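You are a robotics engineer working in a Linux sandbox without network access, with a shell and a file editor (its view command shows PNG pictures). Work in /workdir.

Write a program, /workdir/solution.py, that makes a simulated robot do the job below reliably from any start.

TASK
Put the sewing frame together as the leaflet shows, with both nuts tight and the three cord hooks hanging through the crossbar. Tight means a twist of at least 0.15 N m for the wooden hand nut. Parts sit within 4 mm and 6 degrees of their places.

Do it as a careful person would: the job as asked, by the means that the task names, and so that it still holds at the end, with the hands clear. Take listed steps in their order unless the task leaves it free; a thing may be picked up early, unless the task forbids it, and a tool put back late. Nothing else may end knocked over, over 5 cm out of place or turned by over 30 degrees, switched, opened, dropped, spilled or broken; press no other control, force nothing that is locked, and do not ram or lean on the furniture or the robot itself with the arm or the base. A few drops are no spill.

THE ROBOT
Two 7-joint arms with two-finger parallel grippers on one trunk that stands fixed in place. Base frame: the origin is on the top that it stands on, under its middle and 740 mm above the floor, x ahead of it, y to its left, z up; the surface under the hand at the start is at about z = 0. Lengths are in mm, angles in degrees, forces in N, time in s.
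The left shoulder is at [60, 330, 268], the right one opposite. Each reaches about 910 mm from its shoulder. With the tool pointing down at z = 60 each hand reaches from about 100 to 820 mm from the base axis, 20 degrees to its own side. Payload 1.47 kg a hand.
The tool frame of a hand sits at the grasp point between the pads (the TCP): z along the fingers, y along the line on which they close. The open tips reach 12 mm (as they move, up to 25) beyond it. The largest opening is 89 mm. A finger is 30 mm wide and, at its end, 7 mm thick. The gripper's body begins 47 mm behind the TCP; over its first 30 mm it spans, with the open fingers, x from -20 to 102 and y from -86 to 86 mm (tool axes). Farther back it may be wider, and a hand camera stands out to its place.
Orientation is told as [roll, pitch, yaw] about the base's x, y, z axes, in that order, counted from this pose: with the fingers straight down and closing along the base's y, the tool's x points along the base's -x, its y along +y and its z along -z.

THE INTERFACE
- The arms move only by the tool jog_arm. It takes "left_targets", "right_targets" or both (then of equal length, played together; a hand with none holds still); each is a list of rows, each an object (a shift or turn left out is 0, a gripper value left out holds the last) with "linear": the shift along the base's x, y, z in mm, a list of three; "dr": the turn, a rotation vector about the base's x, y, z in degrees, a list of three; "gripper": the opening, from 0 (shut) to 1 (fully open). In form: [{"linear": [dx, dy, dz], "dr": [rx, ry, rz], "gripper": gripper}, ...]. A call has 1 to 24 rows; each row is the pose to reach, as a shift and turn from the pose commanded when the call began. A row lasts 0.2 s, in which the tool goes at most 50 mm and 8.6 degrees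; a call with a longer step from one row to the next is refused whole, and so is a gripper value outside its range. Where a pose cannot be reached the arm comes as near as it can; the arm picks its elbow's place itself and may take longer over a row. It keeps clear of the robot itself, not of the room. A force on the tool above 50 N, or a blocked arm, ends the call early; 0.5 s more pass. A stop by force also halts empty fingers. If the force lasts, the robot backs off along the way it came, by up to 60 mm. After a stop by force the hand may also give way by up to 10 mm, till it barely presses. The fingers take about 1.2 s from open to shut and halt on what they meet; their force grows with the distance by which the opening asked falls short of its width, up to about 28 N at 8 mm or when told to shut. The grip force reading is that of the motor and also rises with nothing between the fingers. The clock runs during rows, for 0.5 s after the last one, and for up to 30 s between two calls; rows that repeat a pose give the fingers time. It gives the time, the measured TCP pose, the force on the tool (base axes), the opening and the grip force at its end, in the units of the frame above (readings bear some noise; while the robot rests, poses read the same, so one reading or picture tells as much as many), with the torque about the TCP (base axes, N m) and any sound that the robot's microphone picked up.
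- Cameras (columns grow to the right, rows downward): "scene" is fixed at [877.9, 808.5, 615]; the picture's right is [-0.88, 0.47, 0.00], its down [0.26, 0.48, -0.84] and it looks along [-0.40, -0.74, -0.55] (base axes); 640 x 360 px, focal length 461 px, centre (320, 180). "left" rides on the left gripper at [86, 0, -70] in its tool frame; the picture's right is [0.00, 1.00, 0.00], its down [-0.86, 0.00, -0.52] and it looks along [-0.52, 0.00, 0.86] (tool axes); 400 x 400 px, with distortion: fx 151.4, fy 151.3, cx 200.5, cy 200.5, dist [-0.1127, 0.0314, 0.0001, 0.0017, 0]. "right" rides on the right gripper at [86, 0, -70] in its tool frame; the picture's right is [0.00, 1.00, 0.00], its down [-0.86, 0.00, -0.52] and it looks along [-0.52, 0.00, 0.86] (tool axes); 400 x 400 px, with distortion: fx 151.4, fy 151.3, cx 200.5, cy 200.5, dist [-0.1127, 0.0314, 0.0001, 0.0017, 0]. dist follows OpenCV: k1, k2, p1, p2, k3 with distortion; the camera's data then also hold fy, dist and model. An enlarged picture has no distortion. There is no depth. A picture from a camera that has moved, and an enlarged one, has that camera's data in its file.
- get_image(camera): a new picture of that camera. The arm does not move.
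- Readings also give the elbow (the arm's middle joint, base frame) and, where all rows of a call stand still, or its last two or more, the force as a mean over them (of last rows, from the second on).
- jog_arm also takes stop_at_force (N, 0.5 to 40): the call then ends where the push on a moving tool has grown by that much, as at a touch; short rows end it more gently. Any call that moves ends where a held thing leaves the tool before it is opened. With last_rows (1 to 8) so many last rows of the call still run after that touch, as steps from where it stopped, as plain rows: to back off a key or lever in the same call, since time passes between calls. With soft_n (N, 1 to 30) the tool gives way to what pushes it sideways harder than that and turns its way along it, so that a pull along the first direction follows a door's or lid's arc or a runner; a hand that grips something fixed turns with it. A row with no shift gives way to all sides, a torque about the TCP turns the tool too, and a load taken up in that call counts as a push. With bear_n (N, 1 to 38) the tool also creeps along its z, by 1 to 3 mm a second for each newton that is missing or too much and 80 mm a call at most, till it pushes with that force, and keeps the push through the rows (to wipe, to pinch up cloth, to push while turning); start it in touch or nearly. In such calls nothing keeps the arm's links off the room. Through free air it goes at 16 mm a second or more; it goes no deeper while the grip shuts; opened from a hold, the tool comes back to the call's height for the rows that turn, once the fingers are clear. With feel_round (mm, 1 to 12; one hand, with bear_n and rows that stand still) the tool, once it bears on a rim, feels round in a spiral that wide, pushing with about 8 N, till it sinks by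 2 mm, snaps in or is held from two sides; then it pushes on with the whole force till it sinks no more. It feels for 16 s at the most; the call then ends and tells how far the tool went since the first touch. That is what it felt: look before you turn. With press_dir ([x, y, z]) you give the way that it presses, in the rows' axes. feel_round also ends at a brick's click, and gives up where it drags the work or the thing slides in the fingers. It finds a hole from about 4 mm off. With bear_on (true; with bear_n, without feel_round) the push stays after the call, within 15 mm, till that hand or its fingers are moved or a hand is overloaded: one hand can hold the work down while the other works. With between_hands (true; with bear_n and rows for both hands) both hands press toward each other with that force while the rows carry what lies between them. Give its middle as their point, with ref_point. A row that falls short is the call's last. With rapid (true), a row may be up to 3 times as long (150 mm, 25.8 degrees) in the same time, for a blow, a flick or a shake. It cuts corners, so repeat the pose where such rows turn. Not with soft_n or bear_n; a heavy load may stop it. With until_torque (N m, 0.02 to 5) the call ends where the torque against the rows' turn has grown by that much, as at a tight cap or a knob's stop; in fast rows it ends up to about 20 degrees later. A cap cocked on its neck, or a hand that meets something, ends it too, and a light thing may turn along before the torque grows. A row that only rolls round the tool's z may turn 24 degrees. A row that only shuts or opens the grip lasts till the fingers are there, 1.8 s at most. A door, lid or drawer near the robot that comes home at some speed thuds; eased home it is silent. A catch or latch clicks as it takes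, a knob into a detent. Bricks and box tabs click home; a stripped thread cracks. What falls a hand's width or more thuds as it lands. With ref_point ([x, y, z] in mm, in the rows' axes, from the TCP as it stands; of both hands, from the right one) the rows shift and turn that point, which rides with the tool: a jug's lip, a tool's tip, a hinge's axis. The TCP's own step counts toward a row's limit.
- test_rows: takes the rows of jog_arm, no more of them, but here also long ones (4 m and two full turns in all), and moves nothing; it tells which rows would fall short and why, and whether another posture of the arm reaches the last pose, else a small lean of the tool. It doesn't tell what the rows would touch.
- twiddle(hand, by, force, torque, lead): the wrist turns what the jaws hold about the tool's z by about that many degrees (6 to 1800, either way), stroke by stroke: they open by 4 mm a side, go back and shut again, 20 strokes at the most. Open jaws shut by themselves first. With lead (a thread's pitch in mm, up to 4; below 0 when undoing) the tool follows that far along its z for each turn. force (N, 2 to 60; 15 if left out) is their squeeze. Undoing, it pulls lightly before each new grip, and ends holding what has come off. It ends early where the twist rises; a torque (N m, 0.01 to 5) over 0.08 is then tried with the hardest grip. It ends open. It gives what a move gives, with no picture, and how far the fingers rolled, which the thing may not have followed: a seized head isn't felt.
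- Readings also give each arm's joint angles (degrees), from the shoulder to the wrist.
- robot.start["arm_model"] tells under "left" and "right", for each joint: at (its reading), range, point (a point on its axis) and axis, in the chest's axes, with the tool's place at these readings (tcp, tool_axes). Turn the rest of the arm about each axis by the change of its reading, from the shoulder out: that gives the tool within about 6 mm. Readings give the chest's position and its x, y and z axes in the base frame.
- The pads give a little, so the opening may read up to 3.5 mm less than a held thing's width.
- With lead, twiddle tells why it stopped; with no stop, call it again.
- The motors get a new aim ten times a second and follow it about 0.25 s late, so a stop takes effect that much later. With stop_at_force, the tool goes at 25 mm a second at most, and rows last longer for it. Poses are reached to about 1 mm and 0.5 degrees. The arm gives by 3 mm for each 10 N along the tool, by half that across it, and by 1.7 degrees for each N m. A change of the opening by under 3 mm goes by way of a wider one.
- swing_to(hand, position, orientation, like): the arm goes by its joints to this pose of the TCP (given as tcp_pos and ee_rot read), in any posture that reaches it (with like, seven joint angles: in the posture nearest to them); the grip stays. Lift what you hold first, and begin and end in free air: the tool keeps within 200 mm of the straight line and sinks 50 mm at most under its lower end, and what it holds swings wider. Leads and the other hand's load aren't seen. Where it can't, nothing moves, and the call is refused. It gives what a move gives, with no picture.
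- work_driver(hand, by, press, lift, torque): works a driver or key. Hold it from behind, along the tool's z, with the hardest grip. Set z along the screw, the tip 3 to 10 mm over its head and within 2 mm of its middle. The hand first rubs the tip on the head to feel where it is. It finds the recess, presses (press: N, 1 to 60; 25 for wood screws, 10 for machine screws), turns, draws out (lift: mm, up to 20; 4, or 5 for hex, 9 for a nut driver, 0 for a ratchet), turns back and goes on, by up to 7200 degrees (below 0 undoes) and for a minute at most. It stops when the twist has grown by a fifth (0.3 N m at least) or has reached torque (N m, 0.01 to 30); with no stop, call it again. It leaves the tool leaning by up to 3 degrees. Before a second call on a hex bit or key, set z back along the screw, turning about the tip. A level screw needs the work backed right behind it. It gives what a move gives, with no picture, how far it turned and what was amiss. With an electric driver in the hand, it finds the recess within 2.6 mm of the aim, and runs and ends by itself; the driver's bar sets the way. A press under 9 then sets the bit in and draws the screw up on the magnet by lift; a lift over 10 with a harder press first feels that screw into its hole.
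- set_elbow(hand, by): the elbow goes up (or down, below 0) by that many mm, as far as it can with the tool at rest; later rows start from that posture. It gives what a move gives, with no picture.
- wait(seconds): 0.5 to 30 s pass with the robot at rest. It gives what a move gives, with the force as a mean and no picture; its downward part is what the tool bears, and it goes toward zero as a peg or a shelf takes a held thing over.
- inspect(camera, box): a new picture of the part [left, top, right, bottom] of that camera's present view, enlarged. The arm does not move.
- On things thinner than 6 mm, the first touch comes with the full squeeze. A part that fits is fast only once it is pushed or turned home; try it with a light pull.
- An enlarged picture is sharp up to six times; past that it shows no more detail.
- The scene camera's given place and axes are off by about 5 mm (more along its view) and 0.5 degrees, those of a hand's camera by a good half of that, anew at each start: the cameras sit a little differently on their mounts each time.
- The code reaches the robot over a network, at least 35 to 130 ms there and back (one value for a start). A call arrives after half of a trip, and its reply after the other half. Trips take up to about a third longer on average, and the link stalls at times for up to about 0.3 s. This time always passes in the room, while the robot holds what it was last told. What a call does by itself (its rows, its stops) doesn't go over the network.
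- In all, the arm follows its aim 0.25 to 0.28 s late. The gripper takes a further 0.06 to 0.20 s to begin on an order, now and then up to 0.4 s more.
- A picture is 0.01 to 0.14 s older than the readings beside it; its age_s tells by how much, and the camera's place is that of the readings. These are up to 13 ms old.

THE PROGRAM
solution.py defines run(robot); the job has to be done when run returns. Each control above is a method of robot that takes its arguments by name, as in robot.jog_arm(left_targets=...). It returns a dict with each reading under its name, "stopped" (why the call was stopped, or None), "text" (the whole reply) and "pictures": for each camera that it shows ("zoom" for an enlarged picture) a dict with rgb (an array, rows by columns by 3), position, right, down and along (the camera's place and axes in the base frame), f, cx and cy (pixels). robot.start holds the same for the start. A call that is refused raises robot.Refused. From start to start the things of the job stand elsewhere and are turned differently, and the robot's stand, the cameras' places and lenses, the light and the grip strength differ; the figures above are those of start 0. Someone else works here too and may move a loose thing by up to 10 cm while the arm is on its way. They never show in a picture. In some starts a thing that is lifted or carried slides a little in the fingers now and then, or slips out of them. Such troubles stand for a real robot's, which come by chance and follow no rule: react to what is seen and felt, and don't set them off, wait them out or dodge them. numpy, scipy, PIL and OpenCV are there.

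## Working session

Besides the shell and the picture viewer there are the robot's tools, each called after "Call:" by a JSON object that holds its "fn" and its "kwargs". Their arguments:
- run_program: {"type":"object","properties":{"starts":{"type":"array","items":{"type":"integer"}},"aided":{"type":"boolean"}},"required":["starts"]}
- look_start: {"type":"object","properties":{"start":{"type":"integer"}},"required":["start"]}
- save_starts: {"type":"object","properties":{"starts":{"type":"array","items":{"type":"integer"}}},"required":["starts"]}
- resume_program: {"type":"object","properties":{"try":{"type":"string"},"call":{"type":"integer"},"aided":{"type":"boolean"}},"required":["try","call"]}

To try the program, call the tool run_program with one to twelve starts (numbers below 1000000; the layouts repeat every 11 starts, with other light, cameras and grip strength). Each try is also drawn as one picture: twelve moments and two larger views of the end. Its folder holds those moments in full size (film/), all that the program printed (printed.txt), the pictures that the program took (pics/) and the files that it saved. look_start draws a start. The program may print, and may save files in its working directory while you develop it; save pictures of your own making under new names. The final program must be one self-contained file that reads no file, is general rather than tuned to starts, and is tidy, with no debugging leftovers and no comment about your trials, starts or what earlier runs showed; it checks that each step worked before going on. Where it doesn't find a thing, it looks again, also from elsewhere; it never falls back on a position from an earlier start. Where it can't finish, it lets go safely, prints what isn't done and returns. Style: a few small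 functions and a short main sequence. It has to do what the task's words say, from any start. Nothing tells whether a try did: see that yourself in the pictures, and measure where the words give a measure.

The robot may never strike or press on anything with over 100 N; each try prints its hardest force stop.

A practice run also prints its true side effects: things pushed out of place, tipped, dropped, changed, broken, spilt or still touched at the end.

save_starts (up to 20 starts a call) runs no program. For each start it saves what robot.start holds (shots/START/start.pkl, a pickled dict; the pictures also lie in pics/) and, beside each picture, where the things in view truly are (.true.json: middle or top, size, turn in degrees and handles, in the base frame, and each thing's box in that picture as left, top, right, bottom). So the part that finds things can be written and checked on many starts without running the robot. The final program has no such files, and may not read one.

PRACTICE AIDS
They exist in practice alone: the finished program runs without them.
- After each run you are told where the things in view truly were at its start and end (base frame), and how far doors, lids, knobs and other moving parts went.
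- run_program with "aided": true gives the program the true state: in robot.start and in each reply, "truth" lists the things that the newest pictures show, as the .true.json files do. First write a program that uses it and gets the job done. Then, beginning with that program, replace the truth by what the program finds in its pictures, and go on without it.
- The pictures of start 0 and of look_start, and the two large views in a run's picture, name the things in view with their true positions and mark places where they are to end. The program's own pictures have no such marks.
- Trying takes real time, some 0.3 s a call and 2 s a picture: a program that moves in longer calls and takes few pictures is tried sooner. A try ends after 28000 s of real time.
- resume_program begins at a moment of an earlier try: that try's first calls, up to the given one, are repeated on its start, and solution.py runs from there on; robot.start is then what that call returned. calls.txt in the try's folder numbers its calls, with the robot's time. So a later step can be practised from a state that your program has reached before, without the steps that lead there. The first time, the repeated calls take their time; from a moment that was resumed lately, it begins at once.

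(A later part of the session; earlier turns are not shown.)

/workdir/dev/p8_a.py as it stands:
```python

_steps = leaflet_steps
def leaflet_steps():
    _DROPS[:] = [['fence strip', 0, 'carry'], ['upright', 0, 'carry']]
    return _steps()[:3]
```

Call:
{"fn": "run_program", "kwargs": {"starts": [1,7,9,11], "aided": true}}

```text
start 1: the program ran to its end; ended at 497 s after 233 calls; force stops 0; side effects: none; picture: runs/021_start1/film.png
truly, at the start (base frame, mm): upright middle [388.0, -358.0, 121.0], turned 90.0 degrees; upright middle [388.0, -278.0, 121.0], turned 90.0 degrees; collar middle [513.0, -358.0, 18.0], turned 90.0 degrees; collar middle [513.0, -278.0, 18.0], turned 90.0 degrees; crossbar middle [538.0, -73.0, 27.0], turned 90.0 degrees; cord hook middle [353.0, 127.0, 57.0], turned 90.0 degrees; cord hook middle [353.0, 172.0, 57.0], turned 90.0 degrees; cord hook middle [353.0, 217.0, 57.0], turned 90.0 degrees; fence strip middle [538.0, 172.0, 23.0], turned 90.0 degrees; wooden hand nut middle [453.0, 132.0, 20.0], turned 90.0 degrees; wooden hand nut middle [453.0, 212.0, 20.0], turned 90.0 degrees; frame bed middle [398.0, -73.0, 30.0], turned 90.0 degrees; green work board middle [448.0, -73.0, 38.0], turned 90.0 degrees; leaflet middle [171.0, 26.0, 133.0], turned 90.0 degrees
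truly, at the end (base frame, mm): upright middle [433.0, -185.0, 125.0], turned 90.0 degrees; upright middle [433.0, 39.0, 125.0], turned -91.0 degrees; collar middle [513.0, -358.0, 18.0], turned 90.0 degrees; collar middle [513.0, -278.0, 18.0], turned 90.0 degrees; crossbar middle [538.0, -73.0, 27.0], turned 90.0 degrees; cord hook middle [353.0, 127.0, 57.0], turned 90.0 degrees; cord hook middle [353.0, 172.0, 57.0], turned 90.0 degrees; cord hook middle [353.0, 217.0, 57.0], turned 90.0 degrees; fence strip middle [433.0, -73.0, 50.0], turned -90.0 degrees; wooden hand nut middle [453.0, 132.0, 20.0], turned 90.0 degrees; wooden hand nut middle [453.0, 212.0, 20.0], turned 90.0 degrees
Trying again: the fence strip slipped out of the fingers.
Trying again: the upright slipped out of the fingers.
end 497.0

start 7: the program ran to its end; ended at 1863 s after 466 calls; force stops 0; side effects: none; picture: runs/021_start7/film.png
truly, at the start (base frame, mm): upright middle [388.0, -358.0, 121.0], turned 90.0 degrees; upright middle [388.0, -278.0, 121.0], turned 90.0 degrees; collar middle [513.0, -358.0, 18.0], turned 90.0 degrees; collar middle [513.0, -278.0, 18.0], turned 90.0 degrees; crossbar middle [538.0, -73.0, 27.0], turned 90.0 degrees; cord hook middle [353.0, 127.0, 57.0], turned 90.0 degrees; cord hook middle [353.0, 172.0, 57.0], turned 90.0 degrees; cord hook middle [353.0, 217.0, 57.0], turned 90.0 degrees; fence strip middle [538.0, 172.0, 23.0], turned 90.0 degrees; wooden hand nut middle [453.0, 132.0, 20.0], turned 90.0 degrees; wooden hand nut middle [453.0, 212.0, 20.0], turned 90.0 degrees; leaflet middle [161.0, 40.0, 133.0], turned 89.0 degrees; frame bed middle [398.0, -73.0, 30.0], turned 90.0 degrees; green work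 board middle [448.0, -73.0, 38.0], turned 90.0 degrees
truly, at the end (base frame, mm): upright middle [388.0, -359.0, 121.0], turned 90.0 degrees; upright middle [391.0, -281.0, 98.0], turned 88.0 degrees; collar middle [513.0, -358.0, 18.0], turned 90.0 degrees; collar middle [513.0, -278.0, 18.0], turned 90.0 degrees; crossbar middle [538.0, -73.0, 27.0], turned 90.0 degrees; cord hook middle [353.0, 127.0, 57.0], turned 90.0 degrees; cord hook middle [353.0, 172.0, 57.0], turned 90.0 degrees; cord hook middle [353.0, 217.0, 57.0], turned 90.0 degrees; fence strip middle [433.0, -72.0, 50.0], turned 90.0 degrees; wooden hand nut middle [453.0, 132.0, 20.0], turned 90.0 degrees; wooden hand nut middle [453.0, 212.0, 20.0], turned 90.0 degrees; blue paste cloth middle [268.0, 570.0, 27.0]; rag tray middle [163.0, 582.0, 7.0], turned 90.0 degrees
Trying again: the fence strip slipped out of the fingers.
Trying again: the upright slipped out of the fingers.
Trying again: the upright cannot be made out.
Trying again: the upright cannot be made out.
Trying again: the upright cannot be made out.
Trying again: the upright cannot be made out.
Trying again: the upright cannot be made out.
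Trying again: the upright cannot be made out.
Giving up: the upright could not be put in its place. Not done: upright, upright
end 1862.7

start 9: the program ran to its end; ended at 472 s after 220 calls; force stops 0; side effects: none; picture: runs/021_start9/film.png
truly, at the start (base frame, mm): upright middle [388.0, -258.0, 121.0], turned 90.0 degrees; upright middle [388.0, -178.0, 121.0], turned 90.0 degrees; collar middle [513.0, -258.0, 18.0], turned 90.0 degrees; collar middle [513.0, -178.0, 18.0], turned 90.0 degrees; crossbar middle [538.0, 27.0, 27.0], turned 90.0 degrees; cord hook middle [353.0, 227.0, 57.0], turned 90.0 degrees; cord hook middle [353.0, 272.0, 57.0], turned 90.0 degrees; cord hook middle [353.0, 317.0, 57.0], turned 90.0 degrees; fence strip middle [538.0, 272.0, 23.0], turned 90.0 degrees; wooden hand nut middle [453.0, 232.0, 20.0], turned 90.0 degrees; wooden hand nut middle [453.0, 312.0, 20.0], turned 90.0 degrees; frame bed middle [398.0, 27.0, 30.0], turned 90.0 degrees; green work board middle [448.0, 27.0, 38.0], turned 90.0 degrees; leaflet middle [181.0, 45.0, 133.0], turned 90.0 degrees
truly, at the end (base frame, mm): upright middle [433.0, -85.0, 125.0], turned 90.0 degrees; upright middle [433.0, 139.0, 125.0], turned -90.0 degrees; collar middle [513.0, -258.0, 18.0], turned 90.0 degrees; collar middle [513.0, -178.0, 18.0], turned 90.0 degrees; crossbar middle [538.0, 27.0, 27.0], turned 90.0 degrees; cord hook middle [353.0, 227.0, 57.0], turned 90.0 degrees; cord hook middle [353.0, 272.0, 57.0], turned 90.0 degrees; cord hook middle [353.0, 317.0, 57.0], turned 90.0 degrees; fence strip middle [433.0, 27.0, 50.0], turned 90.0 degrees; wooden hand nut middle [453.0, 232.0, 20.0], turned 90.0 degrees;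 wooden hand nut middle [453.0, 312.0, 20.0], turned 90.0 degrees
Trying again: the fence strip slipped out of the fingers.
Trying again: the upright slipped out of the fingers.
end 471.5

start 11: the program ran to its end; ended at 371 s after 176 calls; force stops 0; side effects: none; picture: runs/021_start11/film.png
truly, at the start (base frame, mm): upright middle [388.0, -158.0, 121.0], turned 90.0 degrees; upright middle [388.0, -78.0, 121.0], turned 90.0 degrees; collar middle [513.0, -158.0, 18.0], turned 90.0 degrees; collar middle [513.0, -78.0, 18.0], turned 90.0 degrees; crossbar middle [538.0, 127.0, 27.0], turned 90.0 degrees; cord hook middle [353.0, 327.0, 57.0], turned 90.0 degrees; cord hook middle [353.0, 372.0, 57.0], turned 90.0 degrees; cord hook middle [353.0, 417.0, 57.0], turned 90.0 degrees; fence strip middle [538.0, 372.0, 23.0], turned 90.0 degrees; wooden hand nut middle [453.0, 332.0, 20.0], turned 90.0 degrees; wooden hand nut middle [453.0, 412.0, 20.0], turned 90.0 degrees; frame bed middle [398.0, 127.0, 30.0], turned 90.0 degrees; green work board middle [448.0, 127.0, 38.0], turned 90.0 degrees; leaflet middle [180.0, 4.0, 133.0], turned 90.0 degrees
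truly, at the end (base frame, mm): upright middle [433.0, 15.0, 125.0], turned 90.0 degrees; upright middle [433.0, 239.0, 125.0], turned 90.0 degrees; collar middle [513.0, -158.0, 18.0], turned 90.0 degrees; collar middle [513.0, -78.0, 18.0], turned 90.0 degrees; crossbar middle [538.0, 127.0, 27.0], turned 90.0 degrees; cord hook middle [353.0, 327.0, 57.0], turned 90.0 degrees; cord hook middle [353.0, 372.0, 57.0], turned 90.0 degrees; cord hook middle [353.0, 417.0, 57.0], turned 90.0 degrees; fence strip middle [433.0, 127.0, 50.0], turned 90.0 degrees; wooden hand nut middle [453.0, 332.0, 20.0], turned 90.0 degrees; wooden hand nut middle [453.0, 412.0, 20.0], turned 90.0 degrees; frame bed middle [398.0, 127.0, 30.0], turned 90.0 degrees; green work board middle [448.0, 127.0, 38.0], turned 90.0 degrees
Trying again: the fence strip slipped out of the fingers.
Trying again: the upright slipped out of the fingers.
end 370.5
```

```bash
cd /workdir/dev; cp sol.py ../solution.py; N=30 python rep.py 21
```

```text
--- 1 497.0 fen fenF upr upr uprF
    115.6 c55 v30 . jog l [] [498.1, 109.5, 120.4] F [0.1, -0.8, -0.7] INJECTED: left the tool
    117.2 c56 v30 TROUBLE the fence strip slipped out of the fingers
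    118.3 c57 v30 SEARCH fence strip [498.4 109.4 84.5] rpy[-0. -0.2 0.2]
    137.7 c65 v34 PIN True fence strip L [557.9 162.3 12. ] rpy[0. 0. 0.8] -> L [557.7 161.7 12. ] rpy[0. 0. 0.7] TRUE-est [-0.7 0.3 0.1] yaw 1.0 tilt 90
    157.0 c72 v36 CLOSE True left fence strip w 21.9 F [-0.3, -0.1, 0.0] [-0.3 0.2 -0.2 0. 0.1 -0.2]
    167.8 c78 v38 MEET left -180 refined by [ 0.4 -0.2 0.2 -1.3 -0. -0.1] TRUE-est [-0.8 0.2 -0.6] yaw -90.0 tilt 45
    177.4 c84 v38 CLOSE True right fence strip w 12.1 F [0.3, 0.2, 0.0] [ 0.4 0.3 -0.2 -0.3 -0.4 -0.3]
    239.1 c121 v44 . jog r [] [385.0, -6.9, 277.5] F [0.1, -0.5, -0.9] INJECTED: left the tool
    240.7 c122 v44 TROUBLE the upright slipped out of the fingers
    241.9 c123 v44 SEARCH upright [386.7 -9.6 86.9] rpy[-0.4 -0.3 -0.1]
    274.1 c133 v48 PIN True upright L [389.1 59.9 48. ] rpy[0. 0. 0.4] -> L [387.1 58.9 44.6] rpy[-2.7 4.1 0.7] TRUE-est [-0. 0.5 -0.6] yaw -257.0 tilt 93
    292.7 c135 v49 MISS l upright 15 [387.1 58.9 44.6] 0.9
    292.7 c135 v49 SEARCH upright [387.1 58.9 44.6] rpy[-2.7 4.1 0.7]
    323.0 c143 v53 PIN True upright L [389. 59.6 48. ] rpy[ 0. 0. -0.2] -> L [389.6 59. 45. ] rpy[-2.9 -7.2 1.2] TRUE-est [ 0. 0.4 -1. ] yaw -257.0 tilt 93
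    350.3 c148 v55 CLOSE False left upright w 37.2 F [0.2, -0.4, 0.4] [ 1. -0. 3.4 0.2 0.4 -0.1]
    362.6 c154 v57 CLOSE False left upright w 37.2 F [-0.4, -0.6, 0.6] [0.6 0.4 3.5 0.1 0.6 0. ]
    381.6 c162 v59 CLOSE True left upright w 18.1 F [-2.2, -1.7, 4.4] [-1.6 -0.2 1.3 -0.1 -0.3 0.2]
    395.3 c169 v61 MEET left -90 refined by [-0.3 -0.6 -0.3 -0. 0.1 0.1] TRUE-est [-0.5 0.7 -0.1] yaw -159.0 tilt 48
    402.9 c173 v61 CLOSE True right upright w 12.0 F [1.5, -2.3, 0.6] [ 0.1 -0.8 -0.1 0.5 -0.1 0. ]
    423.5 c184 v65 grasp upright 0.45 moved [ 0.1 0.3 -0. 0.3 -0. -15.9] w 12.0 yaw -164.1 TRUE-est [-0.7 -0.2 -0.4] yaw -165.0 tilt 0
--- 7 1862.7 fen fen upr upr upr upr upr upr upr
    114.1 c53 v30 . jog l [] [421.1, -12.4, 121.1] F [-0.3, -1.0, 0.6] INJECTED: left the tool
    115.7 c54 v30 TROUBLE the fence strip slipped out of the fingers
    116.9 c55 v30 SEARCH fence strip [421.4 -13. 85.1] rpy[ 0.1 -0. 0.4]
    143.4 c65 v34 PIN True fence strip [453.2 36.6 48. ] rpy[0. 0. 0.8] -> [453. 37.1 48. ] rpy[ 0. 0. -0.] TRUE-est [-1. -0.1 0. ] yaw 0.0 tilt 0
    209.7 c101 v42 . jog r [] [385.4, -155.3, 274.8] F [-0.8, 0.4, 0.3] INJECTED: left the tool
    211.3 c102 v42 TROUBLE the upright slipped out of the fingers
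    212.5 c103 v42 SEARCH upright [ 386.5 -155.6 85.2] rpy[-0.1 0. -0.1]
    237.2 c111 v46 PIN False upright L [259. -93.7 12. ] rpy[ 0. 0. -2.7] ->
    259.7 c117 v49 PIN False upright L [250.3 -66. 0. ] rpy[0. 0. 0.1] ->
    283.8 c123 v52 PIN False upright L [249.7 -21.7 0. ] rpy[0. 0. 0.9] ->
    323.2 c131 v56 PIN False upright L [ 606. -194.7 12. ] rpy[0. 0. 1.] ->
    351.4 c138 v59 PIN False upright L [ 291.4 -307. 0. ] rpy[ 0. 0. -178.9] ->
    387.8 c146 v63 PIN False upright L [258.3 -91.9 12. ] rpy[ 0. 0. -2.2] ->
    411.3 c152 v66 PIN False upright L [310.1 -86.4 48. ] rpy[0. 0. 0.4] ->
    435.2 c158 v69 PIN False upright L [236.5 -42. 12. ] rpy[ 0. 0. 167.2] ->
    496.7 c168 v74 PIN True upright L [262. 143.4 12. ] rpy[ 0. 0. -1.7] -> L [256.7 144.6 5.6] rpy[ 5.5 7.3 -4. ] TRUE-est [ 132.8 -424.2 79.4] yaw -2.0 tilt 39
    525.9 c173 v75 MISS l upright 15 [256.7 144.6 5.6] -4.7
    525.9 c173 v75 SEARCH upright [256.7 144.6 5.6] rpy[ 5.5 7.3 -4. ]
    554.0 c181 v79 PIN True upright L [248.6 147.8 12. ] rpy[0. 0. 0.2] -> L [248.8 144.7 13.9] rpy[ 3.8 2.4 -3.1] TRUE-est [ 141.7 -424.8 71.1] yaw -2.0 tilt 39
    569.2 c183 v80 MISS l upright 15 [248.8 144.7 13.9] -3.2
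    569.2 c183 v80 SEARCH upright [248.8 144.7 13.9] rpy[ 3.8 2.4 -3.1]
    598.9 c191 v84 PIN True upright L [248.4 131.5 12. ] rpy[ 0. 0. -179.9] -> L [248.8 133.2 14.2] rpy[ 3.6 -3.8 -177.6] TRUE-est [ 141.4 -415.1 70.8] yaw -2.0 tilt 39
    616.1 c193 v85 MISS l upright 15 [248.8 133.2 14.2] -177.3
    616.1 c193 v85 SEARCH upright [248.8 133.2 14.2] rpy[ 3.6 -3.8 -177.6]
    645.8 c201 v89 PIN True upright L [159.7 144.9 0. ] rpy[0. 0. 0.2] -> L [251.8 143.6 -0.6] rpy[ 0.6 3.4 -0.2] TRUE-est [ 138.4 -424.4 85.5] yaw -2.0 tilt 39
    645.8 c201 v89 TROUBLE the upright cannot be made out
    663.0 c204 v90 MISS l upright 15 [251.8 143.6 -0.6] -0.2
    663.0 c204 v90 SEARCH upright [251.8 143.6 -0.6] rpy[ 0.6 3.4 -0.2]
    692.1 c212 v94 PIN True upright L [252.3 143.6 0. ] rpy[0. 0. 0.4] -> L [253. 143.3 0. ] rpy[0. 0. 0.2] TRUE-est [ 138. -424.3 84.9] yaw -2.0 tilt 39
    710.1 c214 v95 MISS l upright 15 [253. 143.3 0. ] 0.2
--- 9 471.5 fen fen upr upr upr
    105.9 c48 v29 MISS l fence strip 15 [536.9 272.6 12. ] 0.2
    105.9 c48 v29 SEARCH fence strip [536.9 272.6 12. ] rpy[0. 0. 0.2]
    125.8 c56 v33 PIN True fence strip [499.6 266.3 12. ] rpy[0. 0. 8.2] -> [499.5 266.4 12. ] rpy[0. 0. 8.4] TRUE-est [-0.5 -0.4 0. ] yaw 8.0 tilt 0
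    157.7 c69 v35 . jog l [] [467.1, 200.7, 122.2] F [-0.2, -0.4, 1.0] INJECTED: left the tool
    159.3 c70 v35 TROUBLE the fence strip slipped out of the fingers
    160.5 c71 v35 SEARCH fence strip [467.9 201. 85.8] rpy[ 0.2 -0.1 6.2]
    179.5 c79 v39 PIN True fence strip L [513.7 253. 12. ] rpy[0. 0. 7.9] -> L [512.4 252.8 12. ] rpy[0. 0. 7.5] TRUE-est [-0.4 -0.8 0.1] yaw 7.0 tilt 90
    204.5 c89 v41 CLOSE True left fence strip w 21.7 F [0.5, 0.0, 0.0] [ 0.3 0.5 0.3 -0.1 0.3 0.1]
    215.3 c95 v43 MEET left -180 refined by [ 0.6 0.1 -0.1 -0.1 -0.1 0.1] TRUE-est [-0.3 -0.5 -0.3] yaw 90.0 tilt 135
    222.3 c98 v43 CLOSE True right fence strip w 11.9 F [0.1, -0.4, -0.4] [ 0.1 0.2 0.5 -0. -0.2 -0.2]
    240.6 c105 v44 FELT 7.9
    242.8 c108 v46 grasp fence strip 0.7 moved [ 0.2 -0.3 0. -0. -0. -0.2] w 11.9 yaw -179.8 TRUE-est [-0.6 -0.1 5.5] yaw 0.0 tilt 177
    278.2 c129 v49 . jog r [] [384.4, 19.4, 276.6] F [-0.2, -0.2, -0.2] INJECTED: left the tool
    279.8 c130 v49 TROUBLE the upright slipped out of the fingers
    281.0 c131 v49 SEARCH upright [383.8 20.1 85.6] rpy[-0.2 0.1 0.3]
    313.6 c141 v53 PIN True upright L [381. 82. 48.] rpy[0. 0. 0.3] -> L [382.4 82.2 48. ] rpy[0. 0. 0.4] TRUE-est [-0.4 -0.2 -0.1] yaw -197.0 tilt 91
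    335.4 c145 v55 MISS l upright 10 [382.7 81.6 48. ] 0.8
    344.1 c149 v57 MISS l upright 10 [382.7 81.6 48. ] 0.8
    361.1 c157 v59 CLOSE True left upright w 18.9 F [0.4, 0.3, -0.1] [ 0. 0.4 -0.9 0. -0.1 0.3]
    374.7 c164 v61 MEET left 90 refined by [-0.9 -0.4 1.1 0.4 0.4 0.3] TRUE-est [-0.2 -0.7 -0.5] yaw -181.0 tilt 46
    381.5 c167 v61 CLOSE True right upright w 11.6 F [0.2, -0.4, 0.7] [ 0.4 -0.5 0.3 0.2 -0.3 0.1]
    400.6 c174 v62 FELT 2.4
--- 11 370.5 fen fenFF upr upr upr
    116.7 c54 v30 . jog l [] [408.7, 167.5, 121.0] F [-0.6, -0.6, -0.2] INJECTED: left the tool
    118.3 c55 v30 TROUBLE the fence strip slipped out of the fingers
    119.5 c56 v30 SEARCH fence strip [408.7 168.3 85.2] rpy[ 0.2 -0.1 0.2]
    139.8 c64 v34 PIN True fence strip [438.1 212.8 48. ] rpy[ 0. 0. -1.] -> [438.5 212.9 48. ] rpy[ 0. 0. -1.] TRUE-est [ 0.5 -0.9 0. ] yaw -1.0 tilt 0
    201.8 c98 v42 . jog l [] [386.4, 44.0, 274.8] F [0.1, -0.5, 0.9] INJECTED: left the tool
    203.4 c99 v42 TROUBLE the upright slipped out of the fingers
    204.6 c100 v42 SEARCH upright [386.3 44.4 84.7] rpy[-0.1 -0. -0.2]
    229.5 c108 v46 PIN True upright L [384.8 103.5 48. ] rpy[ 0. 0. -0.3] -> L [384.4 104. 48. ] rpy[0. 0. 0.6] TRUE-est [ 0.6 -1. -0.1] yaw -213.0 tilt 91
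    267.6 c116 v48 CLOSE True right upright w 18.8 F [0.8, 0.1, -0.5] [-0. 0.2 -0.2 0.2 -0. -0.2]
    277.5 c122 v50 MEET right 90 refined by [-0.2 0.3 0. -0.4 0.1 -0.2] TRUE-est [ 0.8 -0.5 0.6] yaw 1.0 tilt 46
    285.3 c126 v50 CLOSE True left upright w 11.5 F [0.3, -0.1, -0.1] [-0.3 0.4 0.4 -0.1 -0.3 0.1]
```

```bash
cd /workdir/dev; ls; wc -l p1_vision.py p2_hand.py p3_job.py p9_log.py p8_a.py; cat p1_vision.py
```

```text
an.py
base.py
drops.py
dv.py
e1.py
e2.py
e3.py
e4.py
ed.py
fit0.py
fixL.npy
lv.py
m1.py
m2.py
miss.py
mk.sh
old
old15
old16
old18
p1_vision.py
p2_hand.py
p3_job.py
p3_job_half.bak
p8_a.py
p8_kin.py
p8_lab.py
p9_log.py
rep.py
seq.py
slides.py
slides2.py
sol.py
stl.py
t1.py
t16.py
t2.py
t3.py
t4.py
t5.py
t6.py
tfit.py
tfit2.py
thook.py
thook2.py
thook3.py
thook4.py
tl.pkl
tl.py
tr.sh
truthfit.pkl
ts.py
ts2.py
tsurvey.py
tsw.py
tum.py
x1.py
  465 p1_vision.py
  173 p2_hand.py
  710 p3_job.py
  121 p9_log.py
    5 p8_a.py
 1474 total
"""Assemble the sewing frame in the leaflet's order, guided by the hand cameras and by touch.

Lengths are in mm and angles in degrees. A pose is a 4 x 4 matrix. A part's own frame has its
origin in the middle of its underside, z up and y along its length.
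"""
from contextlib import suppress
from dataclasses import dataclass, field
from itertools import product

import cv2
import numpy as np
from numpy.linalg import inv, norm
from scipy import ndimage, optimize
from scipy.spatial.transform import Rotation

UP = np.array([0.0, 0.0, 1.0])


# ---------------------------------------------------------------- poses

def pose(xyz=(0, 0, 0), yaw=0.0, pitch=0.0, roll=0.0):
    T = np.eye(4)
    T[:3, :3] = Rotation.from_euler("xyz", [roll, pitch, yaw], degrees=True).as_matrix()
    T[:3, 3] = xyz
    return T


def tool_pose(xyz, yaw, pitch=0.0, roll=0.0):
    """A hand's pose from its readings; the fingers point down when pitch and roll are 0."""
    return pose(xyz, yaw, pitch, roll) @ np.diag([-1.0, 1.0, -1.0, 1.0])


def nudged(T, step):
    """T shifted by step[:3] and turned about its origin by step[3:], both in the outer axes."""
    out = T.copy()
    out[:3, :3] = Rotation.from_rotvec(step[3:], degrees=True).as_matrix() @ T[:3, :3]
    out[:3, 3] += step[:3]
    return out


def step_to(A, B):
    """The step that nudges pose A onto pose B."""
    turn = Rotation.from_matrix(B[:3, :3] @ A[:3, :3].T).as_rotvec(degrees=True)
    return np.r_[B[:3, 3] - A[:3, 3], turn]


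def raised(T, height):
    return pose(UP * height) @ T


def placed(T, points):
    return np.asarray(points, float) @ T[:3, :3].T + T[:3, 3]


def yaw_of(T):
    return np.degrees(np.arctan2(-T[0, 1], T[1, 1]))


def wrapped(angle, period=360.0):
    return (angle + period / 2) % period - period / 2


def unit(v):
    return v / np.maximum(norm(v, axis=-1, keepdims=True), 1e-9)


# ---------------------------------------------------------------- edge models of the parts
# A model has one row for each sample of an edge: point, tangent, the normals of the two faces
# that meet there, and a flag for smooth surfaces, which show an edge only as an outline.

def edge(a, b, face, other, smooth=0, gap=3.0):
    a, b = np.array(a, float), np.array(b, float)
    count = max(1, round(norm(b - a) / gap))
    share = (np.arange(count) + 0.5) / count
    rest = np.r_[unit(b - a), face, other, smooth]
    return np.c_[a + np.outer(share, b - a), np.tile(rest, (count, 1))]


def rectangle(dx, dy, x=0.0, y=0.0):
    return np.array([(1, 1), (-1, 1), (-1, -1), (1, -1)]) * [dx / 2, dy / 2] + [x, y]


def polygon(radius, sides, y=0.0):
    angle = np.arange(sides) * 2 * np.pi / sides
    return radius * np.c_[np.cos(angle), np.sin(angle)] + [0, y]


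def circle(radius, y=0.0):
    sides = int(16 + 2 * radius)
    return polygon(radius / np.cos(np.pi / sides), sides, y)


def rim(corners, z, face=UP, gap=3.0):
    """A level outline, between a level face and the walls round it."""
    return np.vstack([edge([*a, z], [*b, z], face, unit(np.r_[b[1] - a[1], a[0] - b[0], 0]), gap=gap)
                      for a, b in zip(corners, np.roll(corners, -1, axis=0))])


def slab(width, length, z, face=UP):
    """The outline of a long block, with its short ends sampled closely."""
    a, b, c, d = np.c_[rectangle(width, length), np.full(4, z)]
    return np.vstack([edge(p, q, face, unit(np.cross(q - p, UP)), gap=norm(q - p) / count)
                      for p, q, count in [(a, b, 10), (b, c, 30), (c, d, 10), (d, a, 30)]])


def hole(corners, z, gap=2.0):
    rows = rim(corners, z, gap=gap)
    rows[:, 9:12] = UP
    return rows


def ridges(corners, low, high):
    """The upright edges of a prism."""
    walls = rim(corners, 0, gap=np.inf)[:, 9:12]
    return np.vstack([edge([*c, low], [*c, high], walls[i - 1], walls[i]) for i, c in enumerate(corners)])


def flanks(corners, height):
    """The lower and upright edges of a prism."""
    return [rim(corners, 0, -UP, gap=5), ridges(corners, 0, height)]


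def tube(a, b, radius, gap=3.0, flare=0.0):
    """A round rod whose axis is square to x, and whose radius grows by `flare` from a to b."""
    side = np.cross(unit(np.subtract(b, a, dtype=float)), [1, 0, 0])
    ring = [c * np.array([1, 0, 0]) + s * side for c, s in polygon(1, 72)]
    return np.vstack([edge(a + radius * ring[i - 1], b + (radius + flare) * ring[i - 1], ring[i - 2] + ring[i - 1],
                           ring[i - 1] + ring[i], 1, gap) for i in range(len(ring))])


def turned(*profile):
    """A piece turned on the lathe, from its heights and radii."""
    walls = [tube(UP * z, UP * top, r, 2.5, end - r) for (z, r), (top, end) in zip(profile, profile[1:])]
    return np.vstack([*walls, rim(circle(profile[0][1]), profile[0][0], -UP), rim(circle(profile[-1][1]), profile[-1][0])])


def carried(T, rows):
    """A model moved to pose T."""
    return np.c_[placed(T, rows[:, :3]), (rows[:, 3:12].reshape(-1, 3) @ T[:3, :3].T).reshape(-1, 9), rows[:, 12]]


def box(size):
    return np.array(list(product((-0.5, 0.5), (-0.5, 0.5), (0, 1)))) * size


# Colours, as ranges of hue (degrees) and of chroma.
WOOD, BROWN, RED = ((24, 58), (15, 255)), ((5, 62), (8, 110)), ((-10, 23), (25, 255))
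BLACK, BRASS = ((-180, 80), (0, 48)), ((34, 66), (25, 255))


@dataclass(eq=False)
class Kind:
    name: str
    size: tuple             # the box round it
    rest: float             # height of its underside where it is laid out
    period: float           # turn after which it looks the same from above, 0 if round
    top: np.ndarray         # level edges that are seen from above
    tint: tuple             # its colour ...
    probes: list            # ... at these points
    sides: list = field(default_factory=list)       # further edges
    hidden: list = field(default_factory=list)      # edges that show once it is out of its holder
    details: list = field(default_factory=list)     # groups of points that deserve a close look
    least: float = 0.5      # the lowest score in a search that is worth a closer fit
    solid: list = None      # boxes inside it, which hide what lies behind
    holds: "Kind" = None    # what stands or hangs in it ...
    holes: tuple = ()       # ... at these places along its length
    stands: "Kind" = None   # for a part on its side: its kind when it stands ...
    frame: np.ndarray = None    # ... and the pose of that kind's frame in its own

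    def __post_init__(self):
        self.solid = self.solid or [box(np.subtract(self.size, 3)) + 1.5 * UP]
        for y in self.holes:
            self.top = np.vstack([self.top, carried(pose((0, y, self.holds.rest - self.rest)), self.holds.top)])
        self.edges = np.vstack([self.top, *self.sides])


BOARD_TOP, BED_TOP = 12.0, 36.0
ROW_X, POST_Y, SLOT_Y = 35.0, 112.0, 50.0       # the bed's row of holes, the crossbar's slots
GROOVE_DEPTH, TENON, SHOULDER, POST_LENGTH, PITCH = 9.0, 28.0, 163.5, 210.0, 1.75
COLLAR_HEIGHT, BAR_HEIGHT, NUT_HEIGHT, HOOK_DROP, HOOK_LENGTH = 11.0, 14.0, 16.0, 49.0, 61.0
HEXAGON = polygon(33.9 / np.sqrt(3), 6)
TENON_CORNERS = np.array([placed(pose(yaw=turn), (8, y, 0))[:2] for turn in range(0, 360, 90) for y in (-6.8, 6.8)])
HOOK_WIRE = np.array([(0, y, z) for y, z in [(0, 49), (0, 18), (4.6, 13.4), (6.5, 8.6), (4.6, 3.8), (0, 1.8),
                                             (-4.6, 3.8), (-6.5, 8.6)]])
POST_TIP = np.vstack([rim(circle(3.5), POST_LENGTH, gap=1.5), tube((0, 0, 190), (0, 0, 204), 5.7, 1.5)])

BED = Kind("frame bed", (130, 274, BED_TOP), BOARD_TOP, 360,
           np.vstack([rim(rectangle(130, 274), BED_TOP, gap=6),
                      hole(rectangle(12.9, 159.2, ROW_X), BED_TOP, gap=5),
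                      *[hole(rectangle(16.4, 16.4, ROW_X, y), BED_TOP) for y in (-POST_Y, POST_Y)]]),
           WOOD, [(x, y, BED_TOP) for x in (-40, 0) for y in (-100, 0, 100)],
           [rim(rectangle(130, 274), 0, -UP, gap=12)], least=0.35)
STRIP = Kind("fence strip", (12, 158, 22), BOARD_TOP, 180, slab(11.7, 157.4, 22),
             BROWN, [(0, y, 22) for y in (-70, -35, 0, 35, 70)],
             [slab(11.7, 157.4, 0, -UP), ridges(rectangle(11.7, 157.4), 0, 22)])
POST = Kind("upright", (28, 28, POST_LENGTH), 16.0, 0,
            np.vstack([rim(circle(3.5), POST_LENGTH), rim(circle(12), SHOULDER), rim(circle(14), TENON + 6)]),
            WOOD, [(0, 0, z) for z in (50, 80, 110, 140, 170, 200)],
            [tube((0, 0, 45), (0, 0, 145), 9.5, 5), tube((0, 0, 168), (0, 0, 203), 5.7),
             rim(circle(14), TENON, -UP), rim(circle(12), SHOULDER - 4, -UP), rim(circle(6), POST_LENGTH - 6)],
            hidden=[rim(TENON_CORNERS, 1.1, -UP, gap=0.8), ridges(TENON_CORNERS, 2, 14)],
            details=[box((28, 28, 35)), box((24, 24, 20)) + UP * 155], least=0.25,
            solid=[box((13.4, 13.4, 130)) + UP * 33, box((19.5, 19.5, 4)) + UP * TENON])
COLLAR = Kind("collar", (36, 36, COLLAR_HEIGHT), BOARD_TOP, 0,
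              np.vstack([rim(circle(18), COLLAR_HEIGHT), hole(circle(6.5), COLLAR_HEIGHT)]),
              BLACK, [(*p, COLLAR_HEIGHT) for p in polygon(12, 6)], [rim(circle(18), 0, -UP)], least=0.4,
              solid=[box((25, 25, 9)) + UP])
BAR = Kind("crossbar", (26, 262, BAR_HEIGHT), 20.0, 180,
           np.vstack([rim(rectangle(26, 262), BAR_HEIGHT, gap=5),
                      *[hole(circle(6.65, y), BAR_HEIGHT) for y in (-POST_Y, POST_Y)],
                      *[hole(rectangle(6.6, 22.4, 0, y), BAR_HEIGHT, 2.5) for y in (-SLOT_Y, 0, SLOT_Y)]]),
           WOOD, [(0, y, BAR_HEIGHT) for y in (-125, -80, -25, 25, 80, 125)],
           flanks(rectangle(26, 262), BAR_HEIGHT), least=0.35)
NUT = Kind("hand nut", (39, 34, NUT_HEIGHT), BOARD_TOP, 60,
           np.vstack([rim(HEXAGON, NUT_HEIGHT, gap=2.5), hole(circle(6.3), NUT_HEIGHT)]),
           RED, [(*p, NUT_HEIGHT) for p in polygon(12, 6)],
           flanks(HEXAGON, NUT_HEIGHT), least=0.35, solid=[box((24, 24, 14)) + UP])
HOOK = Kind("cord hook", (20, 20, HOOK_LENGTH), 27.0, 0, rim(circle(9.8), HOOK_LENGTH),
            BRASS, [(*p, HOOK_LENGTH) for p in polygon(6, 6)],
            [rim(circle(9.8), HOOK_DROP, -UP), tube((0, 0, HOOK_DROP), (0, 0, HOOK_LENGTH), 10, 2)],
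            hidden=[tube(a, b, 1.8, 1.5) for a, b in zip(HOOK_WIRE, HOOK_WIRE[1:])], least=0.4,
            solid=[box((13, 13, 10)) + UP * 50])
RACK = Kind("hook rack", (30, 150, 64), BOARD_TOP, 180, slab(30, 150, 64),
            BROWN, [(0, y, 64) for y in (-68, -22, 22, 68)], least=0.35, holds=HOOK, holes=(-45, 0, 45))
STAND = Kind("stand", (44, 140, 32), BOARD_TOP, 180, slab(44, 140, 32),
             BROWN, [(x, y, 32) for x in (-15, 15) for y in (-62, 0, 62)], least=0.25, holds=POST, holes=(-40, 40))


def laid(kind, size, period, frame, edges):
    """A kind of part as it lies on its side."""
    edges = carried(frame, np.vstack(edges))
    one, two = edges[:, 8] > 0.01, edges[:, 11] > 0.01
    top = edges[np.where(edges[:, 12] > 0, one != two, one | two) & (abs(edges[:, 5]) < 0.6)]
    top[:, 2] = np.round(top[:, 2] / 12) * 12
    side = Kind(kind.name, size, BOARD_TOP, period, top, kind.tint, placed(frame, kind.probes) * (0.5, 0.9, 1),
                least=0.25, stands=kind, frame=frame)
    side.edges = edges
    return side


LYING_STRIP = laid(STRIP, (22, 158, 12), 180, pose((-11, 0, 5.9), pitch=90), [STRIP.edges])
LYING_POST = laid(POST, (28, POST_LENGTH, 26), 360, pose((0, -105, 14), roll=-90.5),
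                  [turned((0, 9), (TENON, 9)), turned((SHOULDER, 5.7), (204, 5.7), (POST_LENGTH, 3.5)),
                   turned((TENON, 14), (34, 14), (41, 9.5), (151, 9.5), (158, 12), (SHOULDER, 12))])
LYING_HOOKS = [laid(HOOK, (20, HOOK_LENGTH, 22), 360, pose((0, -30, 2), roll=-81) @ pose(yaw=turn),
                    [HOOK.edges, *HOOK.hidden]) for turn in (90, -90)]
LYING = [LYING_STRIP, LYING_POST, *LYING_HOOKS]


# ---------------------------------------------------------------- seeing

class View:
    """A picture. `mount` is the camera's error: a step in its own axes."""

    def __init__(self, picture, mount):
        self.picture, self.mount, self.told = picture, mount, camera_pose(picture)
        self.rgb = picture["rgb"].astype(np.float32)
        self.solids = []    # poses and boxes of what is in the way
        self.own = []       # boxes inside the part that is looked at
        self.blots = np.zeros(self.rgb.shape[:2], np.uint8)

    def camera(self):
        return self.told @ nudged(np.eye(4), self.mount)

    def project(self, points):
        p, local = self.picture, placed(inv(self.camera()), points)
        xy = local[..., :2] / np.maximum(local[..., 2:], 1.0)
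        return lens(p, xy) - 0.5

    def scale(self, point):
        """Pixels for each mm at this point."""
        return self.picture["f"] / max(placed(inv(self.camera()), point)[2], 20.0)

    def shows(self, points, solids=()):
        """Which points lie in the picture with nothing known in front of them."""
        uv, eye = self.project(points), self.camera()[:3, 3]
        inside = np.all((uv > 3) & (uv < np.array(self.rgb.shape[1::-1]) - 4), axis=-1)
        inside[inside] = self.blots[tuple(uv[inside].round().astype(int).T[::-1])] == 0
        for T, corners in [*self.solids, *solids]:
            start = placed(inv(T), eye)
            ray = placed(inv(T), np.asarray(points)[inside]) - start + 1e-6
            a, b = (corners[0] - start) / ray, (corners[-1] - start) / ray
            enter, leave = np.minimum(a, b).max(axis=-1), np.maximum(a, b).min(axis=-1)
            inside[inside] = ~((enter < leave) & (enter < 1) & (leave > 0))
        return inside

    def visible(self, edges, T):
        """The rows of a model that can be seen with the part at pose T."""
        ray = placed(inv(T), self.camera()[:3, 3]) - edges[:, :3]
        one, two = (ray * edges[:, 6:9]).sum(axis=1) > 0, (ray * edges[:, 9:12]).sum(axis=1) > 0
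        edges = edges[np.where(edges[:, 12] > 0, one != two, one | two)]
        return edges[self.shows(placed(T, edges[:, :3]), [(T, corners) for corners in self.own])]

    def blot(self, edges, T):
        """Leave the edges of a known part out of account."""
        rows = carried(T, self.visible(edges, T))
        ends = np.stack([self.project(rows[:, :3] + reach * rows[:, 3:6]) for reach in (-3, 3)], axis=1)
        cv2.polylines(self.blots, ends.round().astype(np.int32), False, 1, int(3 * self.scale(T[:3, 3])) + 2)

    def sample(self, uv, image=None):
        """Values of the picture, or of a map of it, at these pixels."""
        image = self.rgb if image is None else image
        flat = uv.reshape(-1, 2).astype(np.float32)
        grid = np.pad(flat, ((0, -len(flat) % 512 or 512), (0, 0))).reshape(-1, 512, 2)
        values = cv2.remap(image, grid, None, cv2.INTER_LINEAR, borderMode=cv2.BORDER_REPLICATE)
        return values.reshape(-1, image.shape[2])[:len(flat)].reshape(*uv.shape[:-1], -1)


def camera_pose(picture):
    T = pose(picture["position"])
    T[:3, :3] = Rotation.from_matrix(np.c_[picture["right"], picture["down"], picture["along"]]).as_matrix()
    return T


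def lens(picture, xy):
    """Pixels for directions x / z, y / z in a camera's axes."""
    if picture.get("dist") is not None:
        k1, k2, p1, p2, k3 = picture["dist"]
        x, y = xy[..., :1], xy[..., 1:]
        r2 = x * x + y * y
        skew = np.concatenate([2 * p1 * x * y + p2 * (r2 + 2 * x * x), p1 * (r2 + 2 * y * y) + 2 * p2 * x * y], -1)
        xy = xy * (1 + r2 * (k1 + r2 * (k2 + r2 * k3))) + skew
    return xy * picture["f"] + [picture["cx"], picture["cy"]]


def edge_field(rgb, blur):
    """Each pixel's edge direction as a doubled angle, of length near 1 on any clear edge."""
    image = cv2.GaussianBlur(np.log(rgb + 15), (0, 0), blur)
    gx, gy = [cv2.Sobel(image, cv2.CV_32F, dx, 1 - dx) * (blur / 8) for dx in (1, 0)]
    xx, yy, xy = (gx * gx).sum(axis=2), (gy * gy).sum(axis=2), (gx * gy).sum(axis=2)
    return np.dstack([yy - xx, -2 * xy]) / (xx + yy + 0.05 ** 2)[..., None]


def doubled(direction):
    x, y = np.moveaxis(unit(direction), -1, 0)
    return np.stack([x * x - y * y, 2 * x * y], axis=-1)


def trace(view, edges, T, reach):
    """Follow a model's visible edges in the picture, up to `reach` mm from where they are expected.

    Gives the model's points, the pixels found, the normals there and which points showed an edge.
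    """
    edges = view.visible(edges, T)
    points = edges[:, :3]
    if not len(points):
        return points, np.zeros((0, 2)), np.zeros((0, 2)), np.zeros(0, bool)
    uv = view.project(placed(T, points))
    along = unit(view.project(placed(T, points + 0.1 * edges[:, 3:6])) - uv)
    across = along[:, ::-1] * [-1, 1]
    band = max(reach * view.scale(placed(T, points.mean(axis=0))), 1.5)
    offsets = np.arange(-band - 3, band + 3.01, 0.25)
    line = uv[:, None] + offsets[:, None] * across[:, None]
    profile = np.mean([view.sample(line + k * along[:, None]) for k in (-1.5, 0, 1.5)], axis=0)
    slope = norm(ndimage.gaussian_filter1d(profile, 3.5, axis=1, order=1), axis=2) * 4
    strength = slope / (2.0 + 0.015 * profile.mean(axis=2))
    peak = (slope == ndimage.maximum_filter1d(slope, 7, axis=1)) & (abs(offsets) <= band) & (strength > 0.8)
    merit = peak * strength / (strength + 3) * np.exp(-(offsets / band) ** 2)
    return points, uv + offsets[merit.argmax(axis=1), None] * across, across, merit.max(axis=1) > 0


def misses(view, T, traced):
    points, found, across, seen = traced
    return ((view.project(placed(T, points[seen])) - found[seen]) * across[seen]).sum(axis=1)


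def agreement(views, edges, T):
    """The share of a model's visible edges that the pictures bear out."""
    seen = np.concatenate([trace(view, edges, T, 0.4)[3] for view in views])
    return seen.sum() / max(len(seen), 15)


def refine(views, edges, T, spread, reaches=(2.5, 1.2, 0.6, 0.4), axes=np.eye(4)):
    """Fit a model's pose to the pictures; `spread` is how far each step in `axes` may plausibly go."""
    spread, start = np.array(spread, float), inv(axes) @ T
    free, step = spread > 0, np.zeros(6)

    def moved(values):
        step[free] = values
        return axes @ nudged(start, step)

    def errors(values):
        at = moved(values)
        return np.concatenate([misses(view, at, t) for view, t in zip(views, traces)] + [3 * values / spread[free]])

    for reach in reaches:
        traces = [trace(view, edges, T, reach) for view in views]
        T = moved(optimize.least_squares(errors, step[free], loss="soft_l1", f_scale=0.5, max_nfev=12).x)
    return T


def match(views, edges, poses, blur):
    """How well a model's edges, blurred by so many mm, lie along the pictures' at each of some nearby poses."""
    poses, total, count = np.array(poses), np.zeros(len(poses)), 0
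    middle = poses[len(poses) // 2]
    for view in views:
        rows = view.visible(edges, middle)
        if not len(rows):
            continue
        rows = rows[::len(rows) // 150 + 1]
        strokes = edge_field(view.rgb, max(1.0, blur * view.scale(placed(middle, rows[:, :3].mean(axis=0)))))
        uv, ahead = [view.project(np.einsum("nij,kj->nki", poses[:, :3, :3], p) + poses[:, None, :3, 3])
                     for p in (rows[:, :3], rows[:, :3] + 0.1 * rows[:, 3:6])]
        total += (view.sample(uv, strokes) * doubled(ahead - uv)).sum(axis=(1, 2))
        count += len(rows)
    return total / max(count, 15)


def best_of(views, edges, poses, blur=1.0):
    scores = match(views, edges, poses, blur)
    return poses[np.argmax(scores) if scores.any() else len(poses) // 2]


def settle(views, kind, T):
    """Fit a part that may be tilted or at another height, by drawing poses ever closer round the best ones."""
    rng, middle = np.random.default_rng(0), pose(UP * kind.size[2] / 2)
    ray = unit(placed(T, middle[:3, 3]) - views[0].camera()[:3, 3])

    def moved(step):
        return pose(ray * step[6]) @ T @ nudged(middle, step[:6]) @ inv(middle)

    mean, spread = np.zeros(7), np.diag(np.r_[1.5 + 0.04 * np.array(kind.size), 6, 6, 6, 12] ** 2)
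    for blur in np.geomspace(2.5, 0.6, 12):
        steps = rng.multivariate_normal(mean, spread, 200)
        best = steps[np.argsort(-match(views, kind.edges, [moved(step) for step in steps], blur))[:20]]
        mean, spread = best.mean(axis=0), 0.4 * spread + 0.6 * np.cov(best.T)
    return refine(views, kind.edges, moved(mean), (3, 3, 3, 2, 2, 2), (1.2, 0.7, 0.4))


def has_tint(view, kind, T):
    points = placed(T, kind.probes)
    rgb = view.sample(view.project(points))[view.shows(points)]
    (low, high), (pale, vivid) = kind.tint
    chroma = np.ptp(rgb, axis=1)
    hue = np.degrees(np.arctan2(np.sqrt(3) * (rgb[:, 1] - rgb[:, 2]), rgb @ (2, -1, -1))) * (chroma > 7)
    return len(rgb) > 1 and np.mean((low <= hue) & (hue <= high) & (pale <= chroma) & (chroma <= vivid)) >= 0.5


def sweep(view, kind, z, centre, half, cell=1.5):
    """Likely poses of a kind of part, standing level at height z within a square, the best first."""
    ticks = np.arange(-half, half + cell, cell)
    xs, ys = np.meshgrid(centre[0] + ticks, centre[1] + ticks)
    fields = {}
    for level in np.unique(kind.top[:, 2]):
        points = np.dstack([xs, ys, np.full_like(xs, z + level)])
        smooth = cv2.GaussianBlur(view.rgb, (0, 0), max(0.3, 0.4 * cell * view.scale([*centre[:2], z + level])))
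        fields[level] = edge_field(view.sample(view.project(points), smooth), 0.9) * view.shows(points)[..., None]
    radius = int(norm(kind.top[:, :2], axis=1).max() / cell) + 2
    turns = np.arange(0, kind.period, 120 / radius) if kind.period else [0.0]
    best, best_turn = np.full(xs.shape, -1.0), np.zeros(xs.shape)
    for turn in turns:
        score = 0.0
        for level, strokes in fields.items():
            rows, spin = kind.top[kind.top[:, 2] == level], pose(yaw=turn)
            column, row = np.round(placed(spin, rows[:, :3])[:, :2] / cell + radius).astype(int).T
            stamp = np.zeros((2 * radius + 1, 2 * radius + 1, 2), np.float32)
            np.add.at(stamp, (row, column), doubled(placed(spin, rows[:, 3:6])[:, :2]) / len(kind.top))
            for c in (0, 1):
                score = score + cv2.filter2D(strokes[..., c].copy(), -1, stamp[..., c].copy(),
                                             borderType=cv2.BORDER_CONSTANT)
        best_turn[score > best] = turn
        best = np.maximum(best, score)
    peaks = np.argwhere((best == ndimage.maximum_filter(best, 9)) & (best > 0.25))
    peaks = sorted(map(tuple, peaks), key=lambda at: -best[at])
    return [(best[at], pose([xs[at], ys[at], z], best_turn[at])) for at in peaks[:25]]
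```

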